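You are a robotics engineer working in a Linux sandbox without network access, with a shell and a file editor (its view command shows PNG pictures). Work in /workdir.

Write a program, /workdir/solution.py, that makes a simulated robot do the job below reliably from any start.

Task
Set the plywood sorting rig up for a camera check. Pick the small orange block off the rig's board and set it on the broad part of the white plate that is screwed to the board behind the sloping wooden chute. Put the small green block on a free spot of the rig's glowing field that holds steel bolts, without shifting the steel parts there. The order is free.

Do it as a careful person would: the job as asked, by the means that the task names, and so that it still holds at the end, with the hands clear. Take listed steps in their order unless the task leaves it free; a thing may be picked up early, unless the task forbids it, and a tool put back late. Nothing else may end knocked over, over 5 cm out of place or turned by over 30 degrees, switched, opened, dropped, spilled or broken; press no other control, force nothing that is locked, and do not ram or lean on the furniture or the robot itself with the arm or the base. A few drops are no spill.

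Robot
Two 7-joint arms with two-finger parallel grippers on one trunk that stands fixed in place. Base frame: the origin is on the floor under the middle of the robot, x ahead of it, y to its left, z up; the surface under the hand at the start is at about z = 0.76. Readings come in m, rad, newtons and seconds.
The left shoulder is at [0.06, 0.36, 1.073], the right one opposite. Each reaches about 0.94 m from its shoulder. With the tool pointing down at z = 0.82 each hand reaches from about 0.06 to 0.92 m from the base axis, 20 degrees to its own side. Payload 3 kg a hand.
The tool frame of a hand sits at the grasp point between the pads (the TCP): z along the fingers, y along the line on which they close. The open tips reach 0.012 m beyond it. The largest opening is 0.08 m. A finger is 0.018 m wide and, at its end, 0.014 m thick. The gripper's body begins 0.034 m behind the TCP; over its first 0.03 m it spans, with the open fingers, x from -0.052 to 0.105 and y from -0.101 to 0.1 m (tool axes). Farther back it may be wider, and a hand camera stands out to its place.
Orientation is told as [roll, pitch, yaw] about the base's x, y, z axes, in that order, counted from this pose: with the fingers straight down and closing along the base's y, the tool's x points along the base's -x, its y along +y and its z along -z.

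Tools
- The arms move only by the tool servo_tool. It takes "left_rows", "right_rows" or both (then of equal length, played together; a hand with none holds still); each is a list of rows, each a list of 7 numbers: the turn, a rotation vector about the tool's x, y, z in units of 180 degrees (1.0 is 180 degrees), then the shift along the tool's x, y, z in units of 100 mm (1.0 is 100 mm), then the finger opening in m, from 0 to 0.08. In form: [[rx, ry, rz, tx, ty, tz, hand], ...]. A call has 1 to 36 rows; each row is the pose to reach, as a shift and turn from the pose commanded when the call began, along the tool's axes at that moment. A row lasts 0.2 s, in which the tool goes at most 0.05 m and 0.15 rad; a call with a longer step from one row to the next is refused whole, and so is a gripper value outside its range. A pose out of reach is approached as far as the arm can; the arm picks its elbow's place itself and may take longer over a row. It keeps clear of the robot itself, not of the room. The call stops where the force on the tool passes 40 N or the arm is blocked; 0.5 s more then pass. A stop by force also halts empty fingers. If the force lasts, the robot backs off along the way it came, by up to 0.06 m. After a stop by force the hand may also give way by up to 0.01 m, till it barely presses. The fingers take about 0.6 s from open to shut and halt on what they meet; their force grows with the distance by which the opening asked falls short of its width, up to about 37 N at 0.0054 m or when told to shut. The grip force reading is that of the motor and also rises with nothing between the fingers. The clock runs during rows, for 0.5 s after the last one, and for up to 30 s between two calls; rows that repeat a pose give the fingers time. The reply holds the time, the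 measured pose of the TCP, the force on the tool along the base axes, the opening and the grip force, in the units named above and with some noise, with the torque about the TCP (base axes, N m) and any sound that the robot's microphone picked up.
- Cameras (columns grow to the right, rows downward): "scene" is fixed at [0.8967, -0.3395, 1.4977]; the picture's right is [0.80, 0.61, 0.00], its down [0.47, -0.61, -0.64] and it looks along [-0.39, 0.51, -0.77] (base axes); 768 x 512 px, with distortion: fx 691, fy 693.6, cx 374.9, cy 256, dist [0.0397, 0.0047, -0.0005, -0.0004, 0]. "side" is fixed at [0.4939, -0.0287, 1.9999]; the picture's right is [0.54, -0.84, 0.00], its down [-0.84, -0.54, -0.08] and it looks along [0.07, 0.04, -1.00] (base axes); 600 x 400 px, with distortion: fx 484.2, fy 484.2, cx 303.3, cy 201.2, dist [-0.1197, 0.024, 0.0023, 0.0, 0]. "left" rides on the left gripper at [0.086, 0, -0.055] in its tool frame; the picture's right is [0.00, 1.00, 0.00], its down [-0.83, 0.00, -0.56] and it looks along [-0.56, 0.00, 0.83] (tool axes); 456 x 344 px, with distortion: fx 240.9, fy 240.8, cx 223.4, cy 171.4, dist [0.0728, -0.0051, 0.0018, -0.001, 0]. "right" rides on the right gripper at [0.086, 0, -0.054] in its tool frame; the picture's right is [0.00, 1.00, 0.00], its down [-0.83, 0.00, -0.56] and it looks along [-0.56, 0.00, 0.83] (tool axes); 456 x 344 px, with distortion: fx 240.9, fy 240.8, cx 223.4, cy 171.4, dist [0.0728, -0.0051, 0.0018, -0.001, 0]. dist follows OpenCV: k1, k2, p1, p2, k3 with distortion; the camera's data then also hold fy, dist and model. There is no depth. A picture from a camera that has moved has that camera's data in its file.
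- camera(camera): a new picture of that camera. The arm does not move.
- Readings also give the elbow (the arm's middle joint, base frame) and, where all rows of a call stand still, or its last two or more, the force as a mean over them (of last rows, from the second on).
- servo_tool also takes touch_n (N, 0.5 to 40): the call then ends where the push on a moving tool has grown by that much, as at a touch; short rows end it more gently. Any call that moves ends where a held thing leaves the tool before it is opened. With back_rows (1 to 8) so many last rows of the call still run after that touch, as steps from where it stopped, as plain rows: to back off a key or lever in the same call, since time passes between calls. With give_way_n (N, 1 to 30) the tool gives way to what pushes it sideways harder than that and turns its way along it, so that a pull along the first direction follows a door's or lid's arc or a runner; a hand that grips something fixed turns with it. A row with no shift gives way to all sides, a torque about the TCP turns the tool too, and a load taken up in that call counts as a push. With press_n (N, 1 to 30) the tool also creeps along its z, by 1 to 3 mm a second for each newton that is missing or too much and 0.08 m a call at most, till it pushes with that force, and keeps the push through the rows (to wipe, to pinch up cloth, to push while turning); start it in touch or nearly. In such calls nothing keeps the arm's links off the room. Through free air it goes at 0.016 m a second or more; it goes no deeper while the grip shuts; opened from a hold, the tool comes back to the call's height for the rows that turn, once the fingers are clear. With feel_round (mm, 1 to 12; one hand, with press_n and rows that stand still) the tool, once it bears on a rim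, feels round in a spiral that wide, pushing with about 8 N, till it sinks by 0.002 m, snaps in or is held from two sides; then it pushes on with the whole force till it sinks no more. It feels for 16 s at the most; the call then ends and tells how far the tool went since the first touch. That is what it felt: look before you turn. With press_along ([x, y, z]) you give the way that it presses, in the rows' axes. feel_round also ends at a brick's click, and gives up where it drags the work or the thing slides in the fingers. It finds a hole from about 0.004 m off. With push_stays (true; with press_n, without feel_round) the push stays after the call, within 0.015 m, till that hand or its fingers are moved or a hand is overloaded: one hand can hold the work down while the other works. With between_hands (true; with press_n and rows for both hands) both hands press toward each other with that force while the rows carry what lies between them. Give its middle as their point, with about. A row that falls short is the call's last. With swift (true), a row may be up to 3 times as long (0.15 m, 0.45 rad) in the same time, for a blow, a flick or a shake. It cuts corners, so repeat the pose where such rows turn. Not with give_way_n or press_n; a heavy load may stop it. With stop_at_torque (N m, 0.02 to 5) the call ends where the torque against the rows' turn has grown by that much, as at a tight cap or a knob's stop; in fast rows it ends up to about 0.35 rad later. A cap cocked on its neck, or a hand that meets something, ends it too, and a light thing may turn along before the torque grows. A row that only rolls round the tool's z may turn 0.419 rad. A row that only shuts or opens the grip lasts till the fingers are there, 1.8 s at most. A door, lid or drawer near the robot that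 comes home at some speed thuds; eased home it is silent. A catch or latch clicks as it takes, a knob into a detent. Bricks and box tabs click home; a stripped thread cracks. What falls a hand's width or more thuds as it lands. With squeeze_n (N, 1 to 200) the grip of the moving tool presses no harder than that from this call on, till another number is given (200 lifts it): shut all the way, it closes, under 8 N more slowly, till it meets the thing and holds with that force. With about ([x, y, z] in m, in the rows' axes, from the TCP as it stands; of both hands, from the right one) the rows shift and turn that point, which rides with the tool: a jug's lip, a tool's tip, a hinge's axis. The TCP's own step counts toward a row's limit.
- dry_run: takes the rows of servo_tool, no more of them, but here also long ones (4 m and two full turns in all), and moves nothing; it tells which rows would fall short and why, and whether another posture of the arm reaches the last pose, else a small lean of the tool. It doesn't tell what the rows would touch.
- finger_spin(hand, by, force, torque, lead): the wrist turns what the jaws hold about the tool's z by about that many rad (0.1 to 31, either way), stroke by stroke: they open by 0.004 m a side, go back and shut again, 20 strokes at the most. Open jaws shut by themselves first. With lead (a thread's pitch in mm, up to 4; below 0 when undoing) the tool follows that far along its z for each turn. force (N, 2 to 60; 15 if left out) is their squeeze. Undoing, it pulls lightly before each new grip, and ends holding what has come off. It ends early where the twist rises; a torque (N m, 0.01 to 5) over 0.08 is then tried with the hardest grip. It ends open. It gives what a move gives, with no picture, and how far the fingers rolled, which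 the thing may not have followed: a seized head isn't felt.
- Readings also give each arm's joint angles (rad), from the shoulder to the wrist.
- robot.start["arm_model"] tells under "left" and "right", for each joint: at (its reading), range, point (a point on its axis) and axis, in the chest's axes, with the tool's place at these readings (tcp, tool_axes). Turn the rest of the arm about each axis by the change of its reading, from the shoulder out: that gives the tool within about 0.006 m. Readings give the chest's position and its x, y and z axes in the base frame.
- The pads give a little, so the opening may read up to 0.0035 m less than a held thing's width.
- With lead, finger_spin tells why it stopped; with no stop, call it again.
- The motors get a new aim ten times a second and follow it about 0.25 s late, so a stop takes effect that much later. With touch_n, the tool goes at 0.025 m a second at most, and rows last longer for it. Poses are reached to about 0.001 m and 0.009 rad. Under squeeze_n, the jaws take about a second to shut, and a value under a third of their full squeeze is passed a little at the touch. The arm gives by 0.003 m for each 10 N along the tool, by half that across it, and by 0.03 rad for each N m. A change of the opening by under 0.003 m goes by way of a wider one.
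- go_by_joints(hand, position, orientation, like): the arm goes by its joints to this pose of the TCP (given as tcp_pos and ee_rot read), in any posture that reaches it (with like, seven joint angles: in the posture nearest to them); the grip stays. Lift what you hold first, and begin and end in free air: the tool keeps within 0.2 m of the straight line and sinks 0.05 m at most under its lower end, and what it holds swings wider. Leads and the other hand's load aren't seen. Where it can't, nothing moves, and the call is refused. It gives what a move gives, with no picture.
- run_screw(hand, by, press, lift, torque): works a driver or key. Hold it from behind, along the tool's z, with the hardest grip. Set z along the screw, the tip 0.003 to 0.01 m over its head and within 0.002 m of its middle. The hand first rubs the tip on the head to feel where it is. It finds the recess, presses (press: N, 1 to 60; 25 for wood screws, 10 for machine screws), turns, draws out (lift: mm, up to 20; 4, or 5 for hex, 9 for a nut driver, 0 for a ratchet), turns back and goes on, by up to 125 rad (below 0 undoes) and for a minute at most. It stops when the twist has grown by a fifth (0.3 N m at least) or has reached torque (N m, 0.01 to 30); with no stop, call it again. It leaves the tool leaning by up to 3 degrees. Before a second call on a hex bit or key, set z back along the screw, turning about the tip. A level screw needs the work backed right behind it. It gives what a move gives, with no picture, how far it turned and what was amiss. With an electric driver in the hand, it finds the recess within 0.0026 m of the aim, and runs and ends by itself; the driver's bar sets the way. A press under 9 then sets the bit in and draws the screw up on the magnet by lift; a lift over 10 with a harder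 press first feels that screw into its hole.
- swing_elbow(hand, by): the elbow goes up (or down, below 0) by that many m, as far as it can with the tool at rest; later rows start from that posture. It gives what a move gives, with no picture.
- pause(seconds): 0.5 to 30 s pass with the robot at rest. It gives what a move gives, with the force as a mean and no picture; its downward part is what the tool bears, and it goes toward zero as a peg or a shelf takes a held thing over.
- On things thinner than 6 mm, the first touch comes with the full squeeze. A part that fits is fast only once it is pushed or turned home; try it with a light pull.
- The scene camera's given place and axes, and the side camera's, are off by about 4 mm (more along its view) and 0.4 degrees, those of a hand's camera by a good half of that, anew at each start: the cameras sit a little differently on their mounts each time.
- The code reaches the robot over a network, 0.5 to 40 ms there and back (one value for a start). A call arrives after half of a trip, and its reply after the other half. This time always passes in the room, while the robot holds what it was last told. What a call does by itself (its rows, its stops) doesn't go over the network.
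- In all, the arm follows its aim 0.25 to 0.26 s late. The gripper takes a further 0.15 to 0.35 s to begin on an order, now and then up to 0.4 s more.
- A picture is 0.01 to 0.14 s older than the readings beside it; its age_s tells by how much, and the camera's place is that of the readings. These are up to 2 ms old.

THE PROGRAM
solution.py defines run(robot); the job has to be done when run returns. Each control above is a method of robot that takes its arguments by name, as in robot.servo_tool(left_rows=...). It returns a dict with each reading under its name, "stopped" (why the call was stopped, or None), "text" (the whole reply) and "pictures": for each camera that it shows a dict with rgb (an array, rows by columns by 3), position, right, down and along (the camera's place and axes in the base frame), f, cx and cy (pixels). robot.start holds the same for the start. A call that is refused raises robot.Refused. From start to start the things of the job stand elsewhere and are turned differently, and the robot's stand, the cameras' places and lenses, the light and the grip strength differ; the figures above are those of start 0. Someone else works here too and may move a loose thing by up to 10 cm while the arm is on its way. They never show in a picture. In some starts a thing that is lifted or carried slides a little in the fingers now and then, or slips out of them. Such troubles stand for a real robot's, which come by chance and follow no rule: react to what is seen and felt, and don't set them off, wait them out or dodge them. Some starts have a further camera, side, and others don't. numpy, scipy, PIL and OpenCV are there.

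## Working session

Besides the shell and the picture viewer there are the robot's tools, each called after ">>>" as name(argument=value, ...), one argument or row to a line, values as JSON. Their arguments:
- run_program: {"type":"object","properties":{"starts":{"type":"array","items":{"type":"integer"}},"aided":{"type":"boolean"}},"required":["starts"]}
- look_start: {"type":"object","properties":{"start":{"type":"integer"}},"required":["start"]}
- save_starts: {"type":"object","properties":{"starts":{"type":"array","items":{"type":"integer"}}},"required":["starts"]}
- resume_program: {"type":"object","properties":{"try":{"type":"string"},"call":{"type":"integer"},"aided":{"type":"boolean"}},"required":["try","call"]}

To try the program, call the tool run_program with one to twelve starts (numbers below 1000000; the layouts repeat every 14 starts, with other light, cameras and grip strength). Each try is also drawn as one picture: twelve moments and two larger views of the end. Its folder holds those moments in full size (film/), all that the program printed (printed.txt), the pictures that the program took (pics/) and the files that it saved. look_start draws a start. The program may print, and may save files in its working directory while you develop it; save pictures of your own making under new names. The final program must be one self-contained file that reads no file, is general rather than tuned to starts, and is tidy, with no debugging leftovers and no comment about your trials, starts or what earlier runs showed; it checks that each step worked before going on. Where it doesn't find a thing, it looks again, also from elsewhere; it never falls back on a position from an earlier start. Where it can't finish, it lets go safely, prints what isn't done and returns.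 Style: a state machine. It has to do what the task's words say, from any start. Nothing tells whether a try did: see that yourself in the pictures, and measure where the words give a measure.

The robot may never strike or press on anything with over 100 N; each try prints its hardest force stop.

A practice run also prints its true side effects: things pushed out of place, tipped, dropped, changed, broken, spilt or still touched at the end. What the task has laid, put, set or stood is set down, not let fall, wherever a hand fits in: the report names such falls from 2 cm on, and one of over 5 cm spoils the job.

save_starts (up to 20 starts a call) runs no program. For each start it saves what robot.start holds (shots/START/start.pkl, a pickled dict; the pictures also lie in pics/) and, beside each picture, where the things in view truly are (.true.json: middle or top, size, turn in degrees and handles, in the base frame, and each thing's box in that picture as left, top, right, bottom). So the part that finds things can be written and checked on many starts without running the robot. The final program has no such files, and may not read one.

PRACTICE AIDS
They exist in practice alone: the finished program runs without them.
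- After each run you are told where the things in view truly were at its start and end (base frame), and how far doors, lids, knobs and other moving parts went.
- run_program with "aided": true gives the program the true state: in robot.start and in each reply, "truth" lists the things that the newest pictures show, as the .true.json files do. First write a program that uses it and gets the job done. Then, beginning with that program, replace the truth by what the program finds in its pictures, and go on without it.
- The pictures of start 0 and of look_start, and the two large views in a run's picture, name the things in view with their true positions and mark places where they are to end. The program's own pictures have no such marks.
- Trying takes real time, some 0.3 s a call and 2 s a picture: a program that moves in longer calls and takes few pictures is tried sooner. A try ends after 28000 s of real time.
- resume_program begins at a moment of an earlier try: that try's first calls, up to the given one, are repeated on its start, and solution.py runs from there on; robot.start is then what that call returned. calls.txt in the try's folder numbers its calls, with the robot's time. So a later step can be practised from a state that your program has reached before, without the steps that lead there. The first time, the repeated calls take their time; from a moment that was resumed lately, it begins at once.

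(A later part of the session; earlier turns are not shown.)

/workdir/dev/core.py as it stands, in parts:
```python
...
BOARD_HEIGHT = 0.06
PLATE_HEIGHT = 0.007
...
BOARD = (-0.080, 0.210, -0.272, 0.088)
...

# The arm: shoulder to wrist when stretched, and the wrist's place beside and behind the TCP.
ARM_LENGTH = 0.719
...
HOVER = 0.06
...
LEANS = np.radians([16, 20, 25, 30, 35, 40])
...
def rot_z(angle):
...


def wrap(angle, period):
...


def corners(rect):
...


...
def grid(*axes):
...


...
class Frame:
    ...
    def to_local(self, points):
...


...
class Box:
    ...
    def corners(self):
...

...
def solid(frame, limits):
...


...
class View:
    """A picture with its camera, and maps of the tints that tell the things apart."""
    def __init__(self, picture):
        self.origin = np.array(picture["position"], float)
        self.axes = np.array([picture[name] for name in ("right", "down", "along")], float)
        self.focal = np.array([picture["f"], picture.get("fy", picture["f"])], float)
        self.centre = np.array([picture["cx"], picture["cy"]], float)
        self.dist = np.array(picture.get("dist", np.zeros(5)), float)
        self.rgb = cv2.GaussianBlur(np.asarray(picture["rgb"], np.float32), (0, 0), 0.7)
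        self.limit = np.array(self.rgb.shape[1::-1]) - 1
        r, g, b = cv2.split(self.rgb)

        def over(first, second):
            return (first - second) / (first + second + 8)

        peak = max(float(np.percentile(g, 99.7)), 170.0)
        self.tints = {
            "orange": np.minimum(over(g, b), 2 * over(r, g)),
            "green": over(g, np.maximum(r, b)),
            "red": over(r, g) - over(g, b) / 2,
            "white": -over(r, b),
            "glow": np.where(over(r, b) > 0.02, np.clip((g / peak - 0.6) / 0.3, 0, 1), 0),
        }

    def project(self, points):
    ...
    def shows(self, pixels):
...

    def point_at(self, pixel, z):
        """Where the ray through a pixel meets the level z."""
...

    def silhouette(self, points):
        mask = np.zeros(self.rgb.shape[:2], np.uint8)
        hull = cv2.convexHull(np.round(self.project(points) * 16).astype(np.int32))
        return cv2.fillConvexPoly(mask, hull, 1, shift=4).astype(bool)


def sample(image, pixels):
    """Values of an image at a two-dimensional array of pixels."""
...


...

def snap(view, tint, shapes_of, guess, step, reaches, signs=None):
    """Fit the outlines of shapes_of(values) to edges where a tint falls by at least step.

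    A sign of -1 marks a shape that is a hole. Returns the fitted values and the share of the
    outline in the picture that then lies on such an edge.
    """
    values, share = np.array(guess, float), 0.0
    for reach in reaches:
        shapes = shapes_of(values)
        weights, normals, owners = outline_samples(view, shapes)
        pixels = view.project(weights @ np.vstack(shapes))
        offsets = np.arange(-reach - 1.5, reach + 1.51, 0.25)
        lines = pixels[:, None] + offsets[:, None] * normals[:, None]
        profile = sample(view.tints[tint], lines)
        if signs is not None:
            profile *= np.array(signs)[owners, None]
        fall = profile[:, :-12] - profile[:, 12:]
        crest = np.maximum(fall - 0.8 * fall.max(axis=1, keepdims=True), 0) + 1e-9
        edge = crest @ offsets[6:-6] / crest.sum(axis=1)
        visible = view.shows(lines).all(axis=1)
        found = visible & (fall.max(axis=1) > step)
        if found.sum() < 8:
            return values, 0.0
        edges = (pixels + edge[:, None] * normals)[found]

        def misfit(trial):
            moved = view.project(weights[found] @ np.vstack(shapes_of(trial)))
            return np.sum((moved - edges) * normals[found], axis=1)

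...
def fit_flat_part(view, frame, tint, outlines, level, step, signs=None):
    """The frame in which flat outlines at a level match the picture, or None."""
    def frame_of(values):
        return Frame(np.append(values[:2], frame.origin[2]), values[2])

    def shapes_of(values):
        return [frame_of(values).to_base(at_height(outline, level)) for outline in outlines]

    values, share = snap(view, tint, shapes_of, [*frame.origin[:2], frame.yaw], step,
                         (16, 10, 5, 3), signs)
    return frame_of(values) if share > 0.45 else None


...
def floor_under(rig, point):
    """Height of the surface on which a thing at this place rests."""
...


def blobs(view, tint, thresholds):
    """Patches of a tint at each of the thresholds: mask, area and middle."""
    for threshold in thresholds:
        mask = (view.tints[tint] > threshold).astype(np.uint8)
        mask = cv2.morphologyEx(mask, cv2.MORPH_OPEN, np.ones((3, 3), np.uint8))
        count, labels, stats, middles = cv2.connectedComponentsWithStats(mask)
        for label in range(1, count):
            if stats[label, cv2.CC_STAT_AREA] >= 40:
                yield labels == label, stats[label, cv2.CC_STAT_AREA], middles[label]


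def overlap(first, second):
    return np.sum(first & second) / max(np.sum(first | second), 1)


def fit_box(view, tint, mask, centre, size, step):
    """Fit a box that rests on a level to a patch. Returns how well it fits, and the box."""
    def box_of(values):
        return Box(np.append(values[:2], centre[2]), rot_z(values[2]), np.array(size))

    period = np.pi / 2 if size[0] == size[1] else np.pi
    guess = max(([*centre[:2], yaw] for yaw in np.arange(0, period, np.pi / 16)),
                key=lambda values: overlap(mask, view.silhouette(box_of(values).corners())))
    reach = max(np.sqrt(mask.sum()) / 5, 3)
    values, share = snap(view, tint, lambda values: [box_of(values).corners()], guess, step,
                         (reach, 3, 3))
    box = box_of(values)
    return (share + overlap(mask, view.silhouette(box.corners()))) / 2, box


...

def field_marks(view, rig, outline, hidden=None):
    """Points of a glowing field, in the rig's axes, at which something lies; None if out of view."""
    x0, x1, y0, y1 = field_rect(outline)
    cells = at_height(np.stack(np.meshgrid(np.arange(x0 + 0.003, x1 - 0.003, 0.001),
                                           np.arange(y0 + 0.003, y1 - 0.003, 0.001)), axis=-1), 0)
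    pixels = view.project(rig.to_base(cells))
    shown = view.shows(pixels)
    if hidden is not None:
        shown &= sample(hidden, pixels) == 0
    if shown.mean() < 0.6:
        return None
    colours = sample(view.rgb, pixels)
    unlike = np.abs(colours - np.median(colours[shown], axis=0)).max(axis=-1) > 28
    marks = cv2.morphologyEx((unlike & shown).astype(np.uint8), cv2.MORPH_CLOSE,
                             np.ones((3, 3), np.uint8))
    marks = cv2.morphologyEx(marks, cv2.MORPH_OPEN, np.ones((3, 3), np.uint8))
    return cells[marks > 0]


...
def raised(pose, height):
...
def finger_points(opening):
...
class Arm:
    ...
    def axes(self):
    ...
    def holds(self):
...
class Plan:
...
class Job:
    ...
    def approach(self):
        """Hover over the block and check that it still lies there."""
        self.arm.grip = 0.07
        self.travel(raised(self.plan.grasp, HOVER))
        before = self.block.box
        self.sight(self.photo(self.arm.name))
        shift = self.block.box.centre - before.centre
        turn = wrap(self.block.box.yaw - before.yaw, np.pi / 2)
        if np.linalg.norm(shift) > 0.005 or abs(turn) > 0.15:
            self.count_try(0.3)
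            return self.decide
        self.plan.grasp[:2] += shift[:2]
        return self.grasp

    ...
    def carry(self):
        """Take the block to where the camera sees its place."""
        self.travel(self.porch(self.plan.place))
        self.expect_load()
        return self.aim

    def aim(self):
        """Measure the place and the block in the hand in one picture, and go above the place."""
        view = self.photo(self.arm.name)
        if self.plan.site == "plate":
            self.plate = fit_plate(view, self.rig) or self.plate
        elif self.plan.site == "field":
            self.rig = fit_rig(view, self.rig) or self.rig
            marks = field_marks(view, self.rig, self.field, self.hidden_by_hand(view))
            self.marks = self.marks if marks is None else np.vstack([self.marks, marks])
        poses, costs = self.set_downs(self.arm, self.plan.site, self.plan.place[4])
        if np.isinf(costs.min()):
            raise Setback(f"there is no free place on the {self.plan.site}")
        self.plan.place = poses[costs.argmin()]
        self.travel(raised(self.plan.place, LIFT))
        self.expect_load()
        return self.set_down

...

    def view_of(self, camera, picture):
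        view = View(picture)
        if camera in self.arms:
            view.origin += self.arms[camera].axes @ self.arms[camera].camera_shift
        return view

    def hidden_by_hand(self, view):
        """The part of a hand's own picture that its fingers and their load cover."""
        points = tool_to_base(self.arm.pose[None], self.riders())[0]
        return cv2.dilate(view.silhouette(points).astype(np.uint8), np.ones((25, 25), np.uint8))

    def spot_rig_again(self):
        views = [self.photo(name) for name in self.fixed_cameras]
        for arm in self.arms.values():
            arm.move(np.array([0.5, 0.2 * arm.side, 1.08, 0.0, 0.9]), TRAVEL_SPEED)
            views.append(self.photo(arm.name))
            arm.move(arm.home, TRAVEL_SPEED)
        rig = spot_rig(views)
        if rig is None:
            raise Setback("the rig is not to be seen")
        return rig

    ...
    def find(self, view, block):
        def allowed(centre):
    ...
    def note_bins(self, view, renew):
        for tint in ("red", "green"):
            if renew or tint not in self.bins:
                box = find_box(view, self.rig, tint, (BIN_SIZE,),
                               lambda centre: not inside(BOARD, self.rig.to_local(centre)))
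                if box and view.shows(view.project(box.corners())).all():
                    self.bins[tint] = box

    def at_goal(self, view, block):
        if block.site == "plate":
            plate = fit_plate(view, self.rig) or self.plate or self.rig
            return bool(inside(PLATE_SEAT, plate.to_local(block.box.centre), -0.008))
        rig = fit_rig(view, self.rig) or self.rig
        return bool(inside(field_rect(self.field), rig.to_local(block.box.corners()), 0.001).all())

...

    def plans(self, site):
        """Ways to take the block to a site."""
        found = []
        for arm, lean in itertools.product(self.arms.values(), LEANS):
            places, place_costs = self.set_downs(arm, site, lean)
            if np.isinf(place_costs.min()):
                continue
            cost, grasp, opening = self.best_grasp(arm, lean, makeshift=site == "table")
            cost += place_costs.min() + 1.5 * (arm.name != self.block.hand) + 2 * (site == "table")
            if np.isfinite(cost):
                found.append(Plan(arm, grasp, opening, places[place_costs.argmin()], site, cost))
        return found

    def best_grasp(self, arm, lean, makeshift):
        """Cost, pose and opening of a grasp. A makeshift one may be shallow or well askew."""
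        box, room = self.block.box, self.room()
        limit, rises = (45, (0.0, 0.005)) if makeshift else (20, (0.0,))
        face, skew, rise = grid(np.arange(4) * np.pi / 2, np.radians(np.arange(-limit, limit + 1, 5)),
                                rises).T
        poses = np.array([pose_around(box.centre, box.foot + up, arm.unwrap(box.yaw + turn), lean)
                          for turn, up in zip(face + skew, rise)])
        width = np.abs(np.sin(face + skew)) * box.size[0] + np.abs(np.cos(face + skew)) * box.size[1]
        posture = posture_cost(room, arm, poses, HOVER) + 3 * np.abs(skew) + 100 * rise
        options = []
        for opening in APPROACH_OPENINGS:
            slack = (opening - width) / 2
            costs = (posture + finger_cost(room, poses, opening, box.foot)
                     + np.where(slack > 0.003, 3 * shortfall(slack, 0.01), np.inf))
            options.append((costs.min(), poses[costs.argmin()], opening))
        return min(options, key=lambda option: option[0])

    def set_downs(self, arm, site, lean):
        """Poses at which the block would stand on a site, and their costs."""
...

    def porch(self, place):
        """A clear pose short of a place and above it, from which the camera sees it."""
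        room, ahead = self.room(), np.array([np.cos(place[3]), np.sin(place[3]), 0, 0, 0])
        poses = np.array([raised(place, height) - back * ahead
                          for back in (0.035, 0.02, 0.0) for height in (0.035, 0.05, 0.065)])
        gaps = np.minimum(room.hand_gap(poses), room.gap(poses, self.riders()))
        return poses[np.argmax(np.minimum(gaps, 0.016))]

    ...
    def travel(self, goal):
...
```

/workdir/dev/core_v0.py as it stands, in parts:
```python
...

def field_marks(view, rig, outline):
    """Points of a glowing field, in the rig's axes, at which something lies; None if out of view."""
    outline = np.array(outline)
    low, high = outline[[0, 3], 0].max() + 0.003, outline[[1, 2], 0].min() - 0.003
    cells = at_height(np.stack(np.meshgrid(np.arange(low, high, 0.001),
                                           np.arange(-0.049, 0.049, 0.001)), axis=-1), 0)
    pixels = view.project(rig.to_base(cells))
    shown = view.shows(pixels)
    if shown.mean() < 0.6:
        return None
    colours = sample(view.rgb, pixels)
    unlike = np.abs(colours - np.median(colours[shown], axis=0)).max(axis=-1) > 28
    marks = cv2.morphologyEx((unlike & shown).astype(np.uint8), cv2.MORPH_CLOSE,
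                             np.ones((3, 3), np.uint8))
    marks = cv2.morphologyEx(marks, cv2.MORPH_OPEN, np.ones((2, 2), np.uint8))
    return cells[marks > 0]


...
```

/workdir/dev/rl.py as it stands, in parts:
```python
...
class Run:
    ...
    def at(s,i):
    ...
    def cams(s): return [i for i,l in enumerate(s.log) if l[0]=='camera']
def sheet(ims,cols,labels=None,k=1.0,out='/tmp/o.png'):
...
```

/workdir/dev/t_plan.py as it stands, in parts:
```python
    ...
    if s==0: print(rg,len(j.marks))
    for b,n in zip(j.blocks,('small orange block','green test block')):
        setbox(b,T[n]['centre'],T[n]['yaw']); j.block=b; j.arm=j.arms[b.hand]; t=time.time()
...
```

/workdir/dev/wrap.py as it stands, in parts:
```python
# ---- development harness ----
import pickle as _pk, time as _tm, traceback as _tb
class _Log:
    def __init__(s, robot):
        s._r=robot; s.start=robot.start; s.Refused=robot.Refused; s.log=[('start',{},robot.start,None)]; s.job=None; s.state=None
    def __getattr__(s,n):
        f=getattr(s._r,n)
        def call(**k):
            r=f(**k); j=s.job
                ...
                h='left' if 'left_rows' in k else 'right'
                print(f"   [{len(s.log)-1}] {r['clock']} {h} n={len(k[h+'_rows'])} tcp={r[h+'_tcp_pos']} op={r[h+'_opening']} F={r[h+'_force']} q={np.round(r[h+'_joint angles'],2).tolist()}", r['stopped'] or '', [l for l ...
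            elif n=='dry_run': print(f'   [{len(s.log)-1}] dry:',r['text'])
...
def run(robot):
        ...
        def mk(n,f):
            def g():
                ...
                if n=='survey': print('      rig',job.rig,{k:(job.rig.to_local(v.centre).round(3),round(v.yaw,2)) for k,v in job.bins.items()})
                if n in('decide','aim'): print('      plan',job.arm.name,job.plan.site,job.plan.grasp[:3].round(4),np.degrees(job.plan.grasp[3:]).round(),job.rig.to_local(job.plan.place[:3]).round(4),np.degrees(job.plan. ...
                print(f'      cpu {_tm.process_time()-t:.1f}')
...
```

```bash
cd /workdir/dev && cat > ed.py <<'E'
class Ed:
    def __init__(s,f='/workdir/dev/core.py'): s.f=f; s.t=open(f).read()
    def rep(s,a,b,n=1):
        assert s.t.count(a)==n,(s.t.count(a),a)
        s.t=s.t.replace(a,b)
    def between(s,a,b,new):
        assert s.t.count(a)==1,(s.t.count(a),a)
        i=s.t.index(a); j=s.t.index(b,i); s.t=s.t[:i]+new+s.t[j:]
    def save(s): open(s.f,'w').write(s.t)
E
python3 - <<'E'
from ed import Ed
e=Ed()
e.rep('''        r, g, b = cv2.split(self.rgb)
''','''        self.covered = np.zeros(self.rgb.shape[:2], bool)
        r, g, b = cv2.split(self.rgb)
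''')
e.rep('''            "white": -over(r, b),
''','''            "warm": over(r, b),
            "white": -over(r, b),
''')
e.rep('''    def silhouette(self, points):
        mask = np.zeros(self.rgb.shape[:2], np.uint8)
        hull = cv2.convexHull(np.round(self.project(points) * 16).astype(np.int32))
        return cv2.fillConvexPoly(mask, hull, 1, shift=4).astype(bool)
''','''    def silhouette(self, points, grown=0):
        mask = np.zeros(self.rgb.shape[:2], np.uint8)
        hull = cv2.convexHull(np.round(self.project(points) * 16).astype(np.int32))
        cv2.fillConvexPoly(mask, hull, 1, shift=4)
        if grown:
            cv2.polylines(mask, [hull], True, 1, 2 * grown, shift=4)
        return mask.astype(bool)
''')
e.rep("def snap(view, tint, shapes_of, guess, step, reaches, signs=None):","def snap(view, tint, shapes_of, guess, step, reaches, hidden, signs=None):")
e.rep("outline in the picture that then lies on such an edge.","outline in sight that then lies on such an edge.")
e.rep("        visible = view.shows(lines).all(axis=1)\n","        visible = (view.shows(lines) & (sample(hidden, lines) == 0)).all(axis=1)\n")
e.rep("(16, 10, 5, 3), signs)","(16, 10, 5, 3), view.covered, signs)")
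e.between("def fit_box(","def field_marks(",'''def fit_box(view, tint, mask, hidden, centre, size):
    """Fit a box that rests on a level to a patch. Returns how well it fits, and the box."""
    def box_of(values):
        return Box(np.append(values[:2], centre[2]), rot_z(values[2]), np.array(size))

    def agreement(values):
        return overlap(mask, view.silhouette(box_of(values).corners()) & ~hidden)

    period = np.pi / 2 if size[0] == size[1] else np.pi
    guess = max(([*centre[:2], yaw] for yaw in np.arange(0, period, np.pi / 16)), key=agreement)
    for stride in size[0] * np.array([0.16, 0.16, 0.08, 0.04]):
        guess = max(guess + grid((0, -stride, stride), (0, -stride, stride), [0]), key=agreement)
    edge_tint, step = LOOKS[tint][1:]
    values, share = snap(view, edge_tint, lambda values: [box_of(values).corners()], guess, step,
                         (max(np.sqrt(mask.sum()) / 8, 3), 3, 3), hidden)
    return (share + agreement(values)) / 2, box_of(values)


def find_box(view, rig, tint, sizes, allowed):
    """The best fitting box of a tint whose middle is allowed, or None. The first size is likeliest."""
    board = solid(rig, (*BOARD, -0.01, 0.0)).corners()
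    edges = np.vstack([np.linspace(a, b, 8) for a, b in itertools.combinations(board, 2)])
    behind_board = view.covered | view.silhouette(edges, grown=1)
    best = (0.6, None)
    for mask, middle in blobs(view, tint):
        for size, level in itertools.product(sizes, (PLATE_HEIGHT, 0.0, -BOARD_HEIGHT)):
            floor = rig.origin[2] + level
            centre = view.point_at(middle, floor + size[2] / 2)
            if abs(floor_under(rig, centre) - floor) > 0.001 or not allowed(centre):
                continue
            hidden = behind_board if level < 0 else view.covered
            expected = view.silhouette(Box(centre, np.eye(3), np.array(size)).corners()).sum()
            if 0.4 * expected < np.sum(mask & ~hidden) < 1.6 * expected:
                score, box = fit_box(view, tint, mask & ~hidden, hidden, centre, size)
                best = max(best, (score - 0.08 * (size != sizes[0]), box), key=lambda fit: fit[0])
    return best[1]


''')
e.between("def blobs(","def overlap(",'''def blobs(view, tint):
    """Patches of a tint at several thresholds, each as its mask and its middle."""
    for threshold in LOOKS[tint][0]:
        mask = ((view.tints[tint] > threshold) & ~view.covered).astype(np.uint8)
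        mask = cv2.morphologyEx(mask, cv2.MORPH_CLOSE, np.ones((2, 2), np.uint8))
        mask = cv2.morphologyEx(mask, cv2.MORPH_OPEN, np.ones((3, 3), np.uint8))
        outlines, _ = cv2.findContours(mask, cv2.RETR_EXTERNAL, cv2.CHAIN_APPROX_SIMPLE)
        for outline in outlines:
            moments = cv2.moments(outline)
            if moments["m00"] >= 30:
                patch = cv2.drawContours(np.zeros_like(mask), [outline], 0, 1, cv2.FILLED)
                yield patch > 0, np.array([moments["m10"], moments["m01"]]) / moments["m00"]


''')
e.rep("        mask = cv2.morphologyEx(mask, cv2.MORPH_CLOSE, np.ones((2, 2), np.uint8))\n","")
e.rep('''# The arm: shoulder''','''# For each colour: thresholds of its tint, and the tint and least step at its outline.
LOOKS = {"orange": ((0.62, 0.53, 0.44, 0.35), "warm", 0.1),
         "green": ((0.17, 0.1, 0.03), "green", 0.07),
         "red": ((0.3, 0.2), "red", 0.12)}

# The arm: shoulder''')
e.rep("def field_marks(view, rig, outline, hidden=None):","def field_marks(view, rig, outline):")
e.rep('''    shown = view.shows(pixels)
    if hidden is not None:
        shown &= sample(hidden, pixels) == 0
''','''    shown = view.shows(pixels) & (sample(view.covered, pixels) == 0)
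''')
e.rep("self.field, self.hidden_by_hand(view))","self.field)")
e.between("    def view_of(","    def spot_rig_again",'''    def view_of(self, camera, picture):
        """A view; that of a hand has its camera's true place and knows what the hand covers."""
        view, arm = View(picture), self.arms.get(camera)
        if arm:
            view.origin += arm.axes @ arm.camera_shift
            fingers = finger_points(arm.opening)
            parts = [fingers[fingers[:, 1] < 0], fingers[fingers[:, 1] > 0]]
            if arm.holds():
                parts.append(grid(*[(-0.02, 0.02)] * 3))
            for part in parts:
                view.covered |= view.silhouette(part @ arm.axes.T + arm.position, grown=5)
        return view

''')
e.rep('''                if box and view.shows(view.project(box.corners())).all():
                    self.bins[tint] = box''','''                if box:
                    self.bins[tint] = box''')
e.between("    def plans(self, site):","    def best_grasp",'''    def plans(self, site):
        """Ways to take the block to a site. Only what one set-down costs over the easiest counts."""
        found, easiest = [], np.inf
        for arm, lean in itertools.product(self.arms.values(), LEANS):
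            places, place_costs = self.set_downs(arm, site, lean)
            if np.isinf(place_costs.min()):
                continue
            easiest = min(easiest, place_costs.min())
            cost, grasp, opening = self.best_grasp(arm, lean, makeshift=site == "table")
            cost += place_costs.min() + 2 * (arm.name != self.block.hand) + 2.5 * (site == "table")
            if np.isfinite(cost):
                found.append(Plan(arm, grasp, opening, places[place_costs.argmin()], site, cost))
        for plan in found:
            plan.cost -= easiest
        return found

''')
e.rep('''        self.travel(raised(self.plan.grasp, HOVER))
        before''','''        self.travel(self.porch(self.plan.grasp, (HOVER,)))
        before''')
e.rep("self.travel(self.porch(self.plan.place))","self.travel(self.porch(self.plan.place, (0.035, 0.05, 0.065)))")
e.rep("def porch(self, place):","def porch(self, place, heights):")
e.rep("for height in (0.035, 0.05, 0.065)])","for height in heights])")
e.save()
E
cat > t_det.py <<'E'
from rl import *
import sys,time
NM={'orange':'small orange block','green':'green test block'}
bad=[];lab=[]
for d in sys.argv[1:]:
  r=Run(d); j=r.job
  for i in r.cams():
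    st=r.log[i][3]; v=r.at(i); out=f'{d} {i} {st[0]:8} {r.log[i][1]["camera"]:5}'; t=time.time(); flag=False
    for b in j.blocks:
        T=r.T.get(NM[b.tint]); 
        if j.arm.holds() and st[1]==b.tint: out+=' held'; continue
        box=j.find(v,b)
        if T is None: out+=' -' if box is None else f' {b.tint}:FALSE? {r.rig.to_local(box.centre).round(3)}'; continue
        px=v.project(T['centre']); vis=v.shows(px) and not v.covered[int(px[1]),int(px[0])]
        if box is None: out+=f' {b.tint}:'+('MISS' if vis else '.'); flag|=vis and st[1]==b.tint
        else:
            er=(box.centre-T['centre'])*1000; out+=f" {b.tint}:{er.round(1).tolist()} {C.wrap(np.degrees(box.yaw)-T['yaw'],90):+.0f}"; flag|=np.linalg.norm(er)>3 and st[1]==b.tint
    if st[0] in('inspect','survey'):
        j.bins={}; j.note_bins(v,True); out+=' '+str({k:(r.rig.to_local(b.centre)[:2]*1000).round().tolist()+[round(np.degrees(C.wrap(b.yaw,np.pi)))] for k,b in j.bins.items()})
    print(out,f'{time.time()-t:.1f}s','<<<' if flag else '')
    if flag: bad.append(v.rgb*np.where(v.covered,.6,1)[...,None]); lab.append((d,i))
if bad: sheet(bad[:12],3,lab)
E
python3 t_det.py 004 | head -24; python3 t_plan.py | grep green
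```

```text
004 4 survey   left  orange:. green:. {} 0.2s 
004 7 inspect  right orange:[0.8, -0.8, 0.5] -1 green:[1.5, -1.2, 0.0] +1 {'red': [-135.0, -155.0, 0], 'green': [-134.0, -79.0, 2]} 0.5s 
004 10 approach right orange:[0.3, -0.4, 0.5] -1 green:MISS 0.4s 
004 13 grasp    right orange:[0.6, -0.6, 0.5] -1 green:. 0.5s 
004 17 aim      right held green:. 0.0s 
004 23 check    right orange:[1.1, -0.7, 0.5] -1 green:. 0.3s 
004 25 search   scene orange:[-11.6, -4.4, 0.5] -3 green:[-13.3, -6.3, 0.0] -4 0.7s <<<
004 27 inspect  right orange:[1.4, -0.5, 0.5] -0 green:. {} 0.4s 
004 30 approach right orange:[0.4, -0.2, 0.5] -0 green:. 0.2s 
004 33 grasp    right orange:[0.8, -0.1, 0.5] -1 green:. 0.3s 
004 37 aim      right held green:. 0.0s 
004 43 check    right orange:[1.3, -0.1, 0.5] -1 green:. 0.3s 
004 46 inspect  left  orange:. green:[0.6, -0.0, 0.0] -1 {'red': [-135.0, -153.0, -1]} 0.3s 
004 49 approach left  orange:. green:[0.6, 0.5, 0.0] -1 0.2s 
004 52 grasp    left  orange:. green:MISS 0.0s <<<
004 56 aim      left  orange:. held 0.0s 
004 62 check    left  orange:. green:[1.1, 0.3, 0.0] -1 0.1s 
004 64 inspect  left  orange:. green:[0.7, 0.4, 0.0] -0 {'red': [-134.0, -154.0, 0]} 0.2s 
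004 67 approach left  orange:. green:[0.0, 1.2, 0.0] -0 0.1s 
004 70 grasp    left  orange:. green:[1.6, 0.9, 0.0] +0 0.1s 
004 74 aim      left  orange:. held 0.0s 
004 80 check    left  orange:. green:[0.4, 0.0, 0.0] +0 0.1s 
004 82 inspect  left  orange:. green:[0.6, -0.1, 0.0] +0 {} 0.1s 
004 85 approach left  orange:. green:[1.4, 0.3, 0.0] -0 0.1s 
0 green left field 0.8 11 h/l [-4. 16.] z 0.017 op 0.046 skew 0 place [-12.  18.] -25.0 gap [15. 13.] f [14.] str [112. 170.] 2.2s
1 green left field 1.3 9 h/l [29. 16.] z 0.017 op 0.046 skew 0 place [-12.  18.] -25.0 gap [15. 13.] f [40.] str [ 68. 122.] 1.9s
2 green left field 1.4 9 h/l [-20.  16.] z 0.017 op 0.046 skew 10 place [-12.  18.] -25.0 gap [14. 13.] f [29.] str [ 84. 122.] 2.0s
3 green left field 0.8 9 h/l [-3. 16.] z 0.017 op 0.046 skew 0 place [-12.  18.] -25.0 gap [15. 13.] f [11.] str [148. 182.] 1.9s
4 green left field 2.5 9 h/l [-17.  20.] z 0.017 op 0.046 skew 20 place [-12.  18.] -30.0 gap [ 9. 16.] f [17.] str [ 66. 131.] 2.1s
5 green left table 7.4 6 h/l [-11.  16.] z 0.022 op 0.034 skew 15 place [-241. -240.] -22.0 gap [11. 15.] f [3.] str [ 93. 181.] 1.9s
6 green left field 5.0 10 h/l [34. 25.] z 0.018 op 0.04 skew -15 place [-13.  18.] -30.0 gap [ 5. 19.] f [4.] str [ 67. 176.] 2.2s
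7 green left field 0.7 9 h/l [-48.  16.] z 0.017 op 0.046 skew 0 place [-12.  18.] -25.0 gap [15. 13.] f [34.] str [128. 122.] 2.0s
8 green left field 1.7 9 h/l [ 9. 16.] z 0.017 op 0.034 skew 0 place [-12.  18.] -25.0 gap [15. 13.] f [7.] str [194. 182.] 1.8s
9 green left field 1.2 12 h/l [15. 16.] z 0.017 op 0.046 skew 0 place [-12.  18.] -25.0 gap [15. 13.] f [19.] str [109. 154.] 2.2s
10 green left field 0.9 11 h/l [-5. 16.] z 0.017 op 0.046 skew 0 place [-12.  18.] -25.0 gap [15. 13.] f [40.] str [139. 169.] 2.0s
11 green left field 1.5 11 h/l [36. 16.] z 0.017 op 0.046 skew 0 place [-12.  18.] -25.0 gap [15. 13.] f [43.] str [ 53. 169.] 1.9s
12 green left field 0.7 9 h/l [-28.  16.] z 0.017 op 0.046 skew 0 place [-12.  18.] -25.0 gap [15. 13.] f [45.] str [140. 181.] 1.6s
13 green left field 1.6 11 h/l [27. 16.] z 0.017 op 0.04 skew 0 place [-12.  18.] -25.0 gap [15. 13.] f [7.] str [135. 169.] 1.4s
```

```bash
cd /workdir && python3 - <<'E'
s=open('dev/wrap.py').read()
s=s.replace("import pickle as _pk, time as _tm, traceback as _tb\n","""import pickle as _pk, time as _tm, builtins as _bi
_f=open('trace.txt','w')
def _p(*a): _bi.print(*a,file=_f,flush=True)
def print(*a): _p('!!',*a); _bi.print(*a)
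""")
i=s.index('class _Log'); s=s[:i]+s[i:].replace('print(','_p(')
s=s.replace("r['stopped'] or ''","(r['stopped'] or '')[:95]").replace(",'plate',job.plate,'rig',job.rig)",",job.plan.opening,round(job.plan.cost,1))").replace("_p(f'      cpu {_tm.process_time()-t:.1f}')","if _tm.process_time()-t>3: _p(f'      cpu {_tm.process_time()-t:.1f}')")
s=s.replace("_p('      rig',job.rig,","_p('      rig',job.rig.origin.round(4),round(job.rig.yaw,3),{n:(a.camera_shift*1000).round(1).tolist() for n,a in job.arms.items()},len(job.marks),")
open('dev/wrap.py','w').write(s)
E
cat dev/core.py dev/wrap.py > solution.py && python3 -c "import ast;ast.parse(open('solution.py').read())"; rm -f trace.txt
```

```text
(no output)
```

>>> run_program(
  starts=[1,4,5,6],
  aided=true,
)

```text
start 1: the program ran to its end; ended at 203 s after 114 calls; force stops 0; side effects: none; picture: runs/005_start1/film.png
truly, at the start (base frame, m): small orange block middle [0.752, -0.068, 0.833], turned -62.0 degrees; white seat plate top [0.86, 0.023, 0.827], turned -90.0 degrees; green test block middle [0.628, -0.128, 0.771], turned -61.0 degrees; near light field top [0.78, 0.143, 0.82], turned -90.0 degrees; undersize washer middle [0.569, 0.278, 0.765], turned -90.0 degrees; large washer middle [0.61, 0.28, 0.765], turned -90.0 degrees; black hex nut middle [0.57, 0.317, 0.767], turned -70.0 degrees; blue goods tray middle [0.59, 0.32, 0.771], turned -90.0 degrees; green pass tray middle [0.644, 0.065, 0.774], turned -90.0 degrees; thin hex bolt middle [0.566, 0.358, 0.768], turned -12.0 degrees; grey console cable middle [0.685, 0.265, 0.765]; long hex bolt middle [0.61, 0.36, 0.769], turned 10.0 degrees; small washer middle [0.765, 0.119, 0.821], turned -90.0 degrees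; red reject tray middle [0.644, -0.012, 0.774], turned -90.0 degrees; short hex bolt middle [0.787, 0.121, 0.826], turned 104.0 degrees; short hex bolt middle [0.784, 0.101, 0.826], turned 103.0 degrees
truly, at the end (base frame, m): small orange block middle [0.866, 0.019, 0.84], turned -64.0 degrees; white seat plate top [0.86, 0.023, 0.827], turned -90.0 degrees; green test block middle [0.764, 0.163, 0.831], turned -121.0 degrees; near light field top [0.78, 0.143, 0.82], turned -90.0 degrees; thin hex bolt middle [0.566, 0.358, 0.768], turned -12.0 degrees; black hex nut middle [0.57, 0.317, 0.767], turned -70.0 degrees; flat digital scale tare button middle [0.614, -0.445, 0.779], slid to -0.0 (shut 0.0, open 0.002); long hex bolt middle [0.61, 0.36, 0.769], turned 10.0 degrees; blue goods tray middle [0.59, 0.32, 0.771], turned -90.0 degrees; pen middle [0.575, 0.5, 0.765], turned -94.0 degrees; undersize washer middle [0.569, 0.278, 0.765], turned -90.0 degrees; clear lot key middle [0.675, 0.419, 0.804], slid to -0.0 (shut 0.0, open 0.004); add to lot key middle [0.675, 0.473, 0.804], slid to -0.0 (shut 0.0, open 0.004); large washer middle [0.61, 0.28, 0.765], turned -90.0 degrees; measure key middle [0.675, 0.527, 0.804], slid to -0.0 (shut 0.0, open 0.004); M8 thread gauge middle [0.6, -0.57, 0.777], turned -88.0 degrees
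truly, parts that move: clear lot key slides from 0 (shut) to 4 (open) mm: -0 at the start, -0 to -0 on the way, -0 at the end; flat digital scale tare button slides from 0 (shut) to 2 (open) mm: -0 at the start, -0 to -0 on the way, -0 at the end; add to lot key slides from 0 (shut) to 4 (open) mm: -0 at the start, -0 to -0 on the way, -0 at the end; measure key slides from 0 (shut) to 4 (open) mm: -0 at the start, -0 to -0 on the way, -0 at the end
approach: the green block is not where it was expected
inspect: the green block is not where it was expected
The orange block is on the plate.
The green block is on the field.

start 4: the program ran to its end; ended at 252 s after 157 calls; force stops 0; side effects: none; picture: runs/005_start4/film.png
truly, at the start (base frame, m): small orange block middle [0.752, -0.068, 0.833], turned -62.0 degrees; white seat plate top [0.86, 0.023, 0.827], turned -90.0 degrees; green test block middle [0.661, -0.152, 0.771], turned 143.0 degrees; near light field top [0.78, 0.143, 0.82], turned -90.0 degrees; undersize washer middle [0.569, 0.278, 0.765], turned -90.0 degrees; black hex nut middle [0.57, 0.317, 0.767], turned -70.0 degrees; large washer middle [0.61, 0.28, 0.765], turned -90.0 degrees; blue goods tray middle [0.59, 0.32, 0.771], turned -90.0 degrees; thin hex bolt middle [0.566, 0.358, 0.768], turned -12.0 degrees; long hex bolt middle [0.61, 0.36, 0.769], turned 10.0 degrees; grey console cable middle [0.685, 0.265, 0.765]; green pass tray middle [0.644, 0.065, 0.774], turned -90.0 degrees; clear lot key middle [0.675, 0.419, 0.804], slid to -0.0 (shut 0.0, open 0.004); small washer middle [0.765, 0.119, 0.821], turned -90.0 degrees; flat digital scale tare button middle [0.614, -0.445, 0.779], slid to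 -0.0 (shut 0.0, open 0.002); short hex bolt middle [0.787, 0.121, 0.826], turned 104.0 degrees
truly, at the end (base frame, m): small orange block middle [0.865, 0.02, 0.84], turned -65.0 degrees; white seat plate top [0.86, 0.023, 0.827], turned -90.0 degrees; green test block middle [0.769, 0.165, 0.831], turned 60.0 degrees; near light field top [0.78, 0.143, 0.82], turned -90.0 degrees; thin hex bolt middle [0.566, 0.358, 0.768], turned -12.0 degrees; black hex nut middle [0.57, 0.317, 0.767], turned -70.0 degrees; flat digital scale tare button middle [0.614, -0.445, 0.779], slid to -0.0 (shut 0.0, open 0.002); long hex bolt middle [0.61, 0.36, 0.769], turned 10.0 degrees; blue goods tray middle [0.59, 0.32, 0.771], turned -90.0 degrees; pen middle [0.575, 0.5, 0.765], turned -94.0 degrees; undersize washer middle [0.569, 0.278, 0.765], turned -90.0 degrees; clear lot key middle [0.675, 0.419, 0.804], slid to -0.0 (shut 0.0, open 0.004); add to lot key middle [0.675, 0.473, 0.804], slid to -0.0 (shut 0.0, open 0.004); large washer middle [0.61, 0.28, 0.765], turned -90.0 degrees; measure key middle [0.675, 0.527, 0.804], slid to -0.0 (shut 0.0, open 0.004); M8 thread gauge middle [0.6, -0.57, 0.777], turned -88.0 degrees
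truly, parts that move: clear lot key slides from 0 (shut) to 4 (open) mm: -0 at the start, -0 to -0 on the way, -0 at the end; flat digital scale tare button slides from 0 (shut) to 2 (open) mm: -0 at the start, -0 to -0 on the way, -0 at the end; add to lot key slides from 0 (shut) to 4 (open) mm: -0 at the start, -0 to -0 on the way, -0 at the end; measure key slides from 0 (shut) to 4 (open) mm: -0 at the start, -0 to -0 on the way, -0 at the end; top lamp switch turns from -22 (shut) to 22 (open) degrees: 22 at the start, 22 to 22 on the way, 22 at the end; field knob turns from -35 (shut) to 35 (open) degrees: -35 at the start, -35 to -35 on the way, -35 at the end
inspect: the green block is not where it was expected
inspect: the green block is not where it was expected
inspect: the green block is not where it was expected
inspect: the green block is not where it was expected
inspect: the green block is not where it was expected
inspect: the green block is not where it was expected
inspect: the green block is not where it was expected
inspect: the green block is not where it was expected
inspect: the green block is not where it was expected
The orange block is on the plate.
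Not done: the green block is not on the field.

start 5: the program ran to its end; ended at 164 s after 97 calls; force stops 0; side effects: none; picture: runs/005_start5/film.png
truly, at the start (base frame, m): small orange block middle [0.752, -0.068, 0.833], turned -62.0 degrees; white seat plate top [0.86, 0.023, 0.827], turned -90.0 degrees; green test block middle [0.666, -0.086, 0.771], turned 64.0 degrees; near light field top [0.78, 0.143, 0.82], turned -90.0 degrees; undersize washer middle [0.569, 0.278, 0.765], turned -90.0 degrees; black hex nut middle [0.57, 0.317, 0.767], turned -70.0 degrees; large washer middle [0.61, 0.28, 0.765], turned -90.0 degrees; blue goods tray middle [0.59, 0.32, 0.771], turned -90.0 degrees; thin hex bolt middle [0.566, 0.358, 0.768], turned -12.0 degrees; long hex bolt middle [0.61, 0.36, 0.769], turned 10.0 degrees; grey console cable middle [0.685, 0.265, 0.765]; green pass tray middle [0.644, 0.065, 0.774], turned -90.0 degrees; flat digital scale tare button middle [0.614, -0.445, 0.779], slid to -0.0 (shut 0.0, open 0.002); clear lot key middle [0.675, 0.419, 0.804], slid to -0.0 (shut 0.0, open 0.004); small washer middle [0.765, 0.119, 0.821], turned -90.0 degrees; flat digital scale middle [0.7, -0.39, 0.769], turned -90.0 degrees
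truly, at the end (base frame, m): small orange block middle [0.866, 0.02, 0.84], turned -65.0 degrees; white seat plate top [0.86, 0.023, 0.827], turned -90.0 degrees; green test block middle [0.774, 0.162, 0.831], turned 65.0 degrees; near light field top [0.78, 0.143, 0.82], turned -90.0 degrees; thin hex bolt middle [0.566, 0.358, 0.768], turned -12.0 degrees; black hex nut middle [0.57, 0.317, 0.767], turned -70.0 degrees; flat digital scale tare button middle [0.614, -0.445, 0.779], slid to -0.0 (shut 0.0, open 0.002); long hex bolt middle [0.61, 0.36, 0.769], turned 10.0 degrees; blue goods tray middle [0.59, 0.32, 0.771], turned -90.0 degrees; pen middle [0.575, 0.5, 0.765], turned -94.0 degrees; undersize washer middle [0.569, 0.278, 0.765], turned -90.0 degrees; clear lot key middle [0.675, 0.419, 0.804], slid to -0.0 (shut 0.0, open 0.004); add to lot key middle [0.675, 0.473, 0.804], slid to -0.0 (shut 0.0, open 0.004); large washer middle [0.61, 0.28, 0.765], turned -90.0 degrees; measure key middle [0.675, 0.527, 0.804], slid to -0.0 (shut 0.0, open 0.004); M8 thread gauge middle [0.6, -0.57, 0.777], turned -88.0 degrees
truly, parts that move: flat digital scale tare button slides from 0 (shut) to 2 (open) mm: -0 at the start, -0 to -0 on the way, -0 at the end; clear lot key slides from 0 (shut) to 4 (open) mm: -0 at the start, -0 to -0 on the way, -0 at the end; add to lot key slides from 0 (shut) to 4 (open) mm: -0 at the start, -0 to -0 on the way, -0 at the end; measure key slides from 0 (shut) to 4 (open) mm: -0 at the start, -0 to -0 on the way, -0 at the end; top lamp switch turns from -22 (shut) to 22 (open) degrees: 22 at the start, 22 to 22 on the way, 22 at the end; field knob turns from -35 (shut) to 35 (open) degrees: -35 at the start, -35 to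 -35 on the way, -35 at the end
inspect: the green block is not where it was expected
The orange block is on the plate.
The green block is on the field.

start 6: the program ran to its end; ended at 208 s after 127 calls; force stops 0; side effects: none; picture: runs/005_start6/film.png
truly, at the start (base frame, m): small orange block middle [0.702, -0.118, 0.833], turned -62.0 degrees; white seat plate top [0.81, -0.027, 0.827], turned -90.0 degrees; green test block middle [0.617, -0.138, 0.771], turned -41.0 degrees; near light field top [0.73, 0.093, 0.82], turned -90.0 degrees; flat camera cable middle [0.834, 0.13, 1.052], its own corners [[0.83, 0.167, 0.971], [0.801, 0.109, 1.154], [0.785, 0.109, 1.154], [0.83, 0.162, 0.986]], 55% lying open; small washer middle [0.715, 0.069, 0.821], turned -90.0 degrees; short hex bolt middle [0.737, 0.071, 0.826], turned 104.0 degrees; small hex nut middle [0.747, 0.083, 0.823], turned -55.0 degrees; grey console cable middle [0.635, 0.216, 0.765]; plywood sorting rig middle [0.81, 0.002, 0.975], turned -90.0 degrees; short hex bolt middle [0.734, 0.051, 0.826], turned 103.0 degrees; controller power lead middle [0.828, 0.165, 0.852]; short hex bolt middle [0.752, 0.065, 0.826], turned -160.0 degrees; large washer middle [0.56, 0.23, 0.765], turned -90.0 degrees; field knob middle [0.689, 0.378, 0.828], turned to -35.0 degrees (shut -35.0, open 35.0); clear lot key middle [0.625, 0.369, 0.804], slid to -0.0 (shut 0.0, open 0.004)
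truly, at the end (base frame, m): small orange block middle [0.817, -0.028, 0.84], turned -66.0 degrees; white seat plate top [0.81, -0.027, 0.827], turned -90.0 degrees; green test block middle [0.727, 0.112, 0.831], turned -115.0 degrees; near light field top [0.73, 0.093, 0.82], turned -90.0 degrees; pen middle [0.525, 0.45, 0.765], turned -94.0 degrees; thin hex bolt middle [0.516, 0.308, 0.768], turned -12.0 degrees; add to lot key middle [0.625, 0.423, 0.804], slid to -0.0 (shut 0.0, open 0.004); clear lot key middle [0.625, 0.369, 0.804], slid to -0.0 (shut 0.0, open 0.004); flat digital scale tare button middle [0.564, -0.495, 0.779], slid to -0.0 (shut 0.0, open 0.002); long hex bolt middle [0.56, 0.31, 0.769], turned 10.0 degrees; measure key middle [0.625, 0.477, 0.804], slid to -0.0 (shut 0.0, open 0.004); top lamp switch middle [0.675, 0.442, 0.832], turned to 22.0 degrees (shut -22.0, open 22.0); black hex nut middle [0.52, 0.267, 0.767], turned -70.0 degrees; blue goods tray middle [0.54, 0.27, 0.771], turned -90.0 degrees; back light switch middle [0.675, 0.488, 0.832], turned to 22.0 degrees (shut -22.0, open 22.0); field knob middle [0.689, 0.378, 0.828], turned to -35.0 degrees (shut -35.0, open 35.0)
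truly, parts that move: field knob turns from -35 (shut) to 35 (open) degrees: -35 at the start, -35 to -35 on the way, -35 at the end; clear lot key slides from 0 (shut) to 4 (open) mm: -0 at the start, -0 to -0 on the way, -0 at the end; add to lot key slides from 0 (shut) to 4 (open) mm: -0 at the start, -0 to -0 on the way, -0 at the end; measure key slides from 0 (shut) to 4 (open) mm: -0 at the start, -0 to -0 on the way, -0 at the end; top lamp switch turns from -22 (shut) to 22 (open) degrees: 22 at the start, 22 to 22 on the way, 22 at the end; back light switch turns from -22 (shut) to 22 (open) degrees: 22 at the start, 22 to 22 on the way, 22 at the end; count key slides from 0 (shut) to 4 (open) mm: -0 at the start, -0 to -0 on the way, -0 at the end; flat digital scale tare button slides from 0 (shut) to 2 (open) mm: -0 at the start, -0 to -0 on the way, -0 at the end
check: the green block is not where it was expected
inspect: the green block is not where it was expected
search: the green block is not to be seen
inspect: the green block is not where it was expected
search: the green block is not to be seen
The orange block is on the plate.
Not done: the green block is not on the field.
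```

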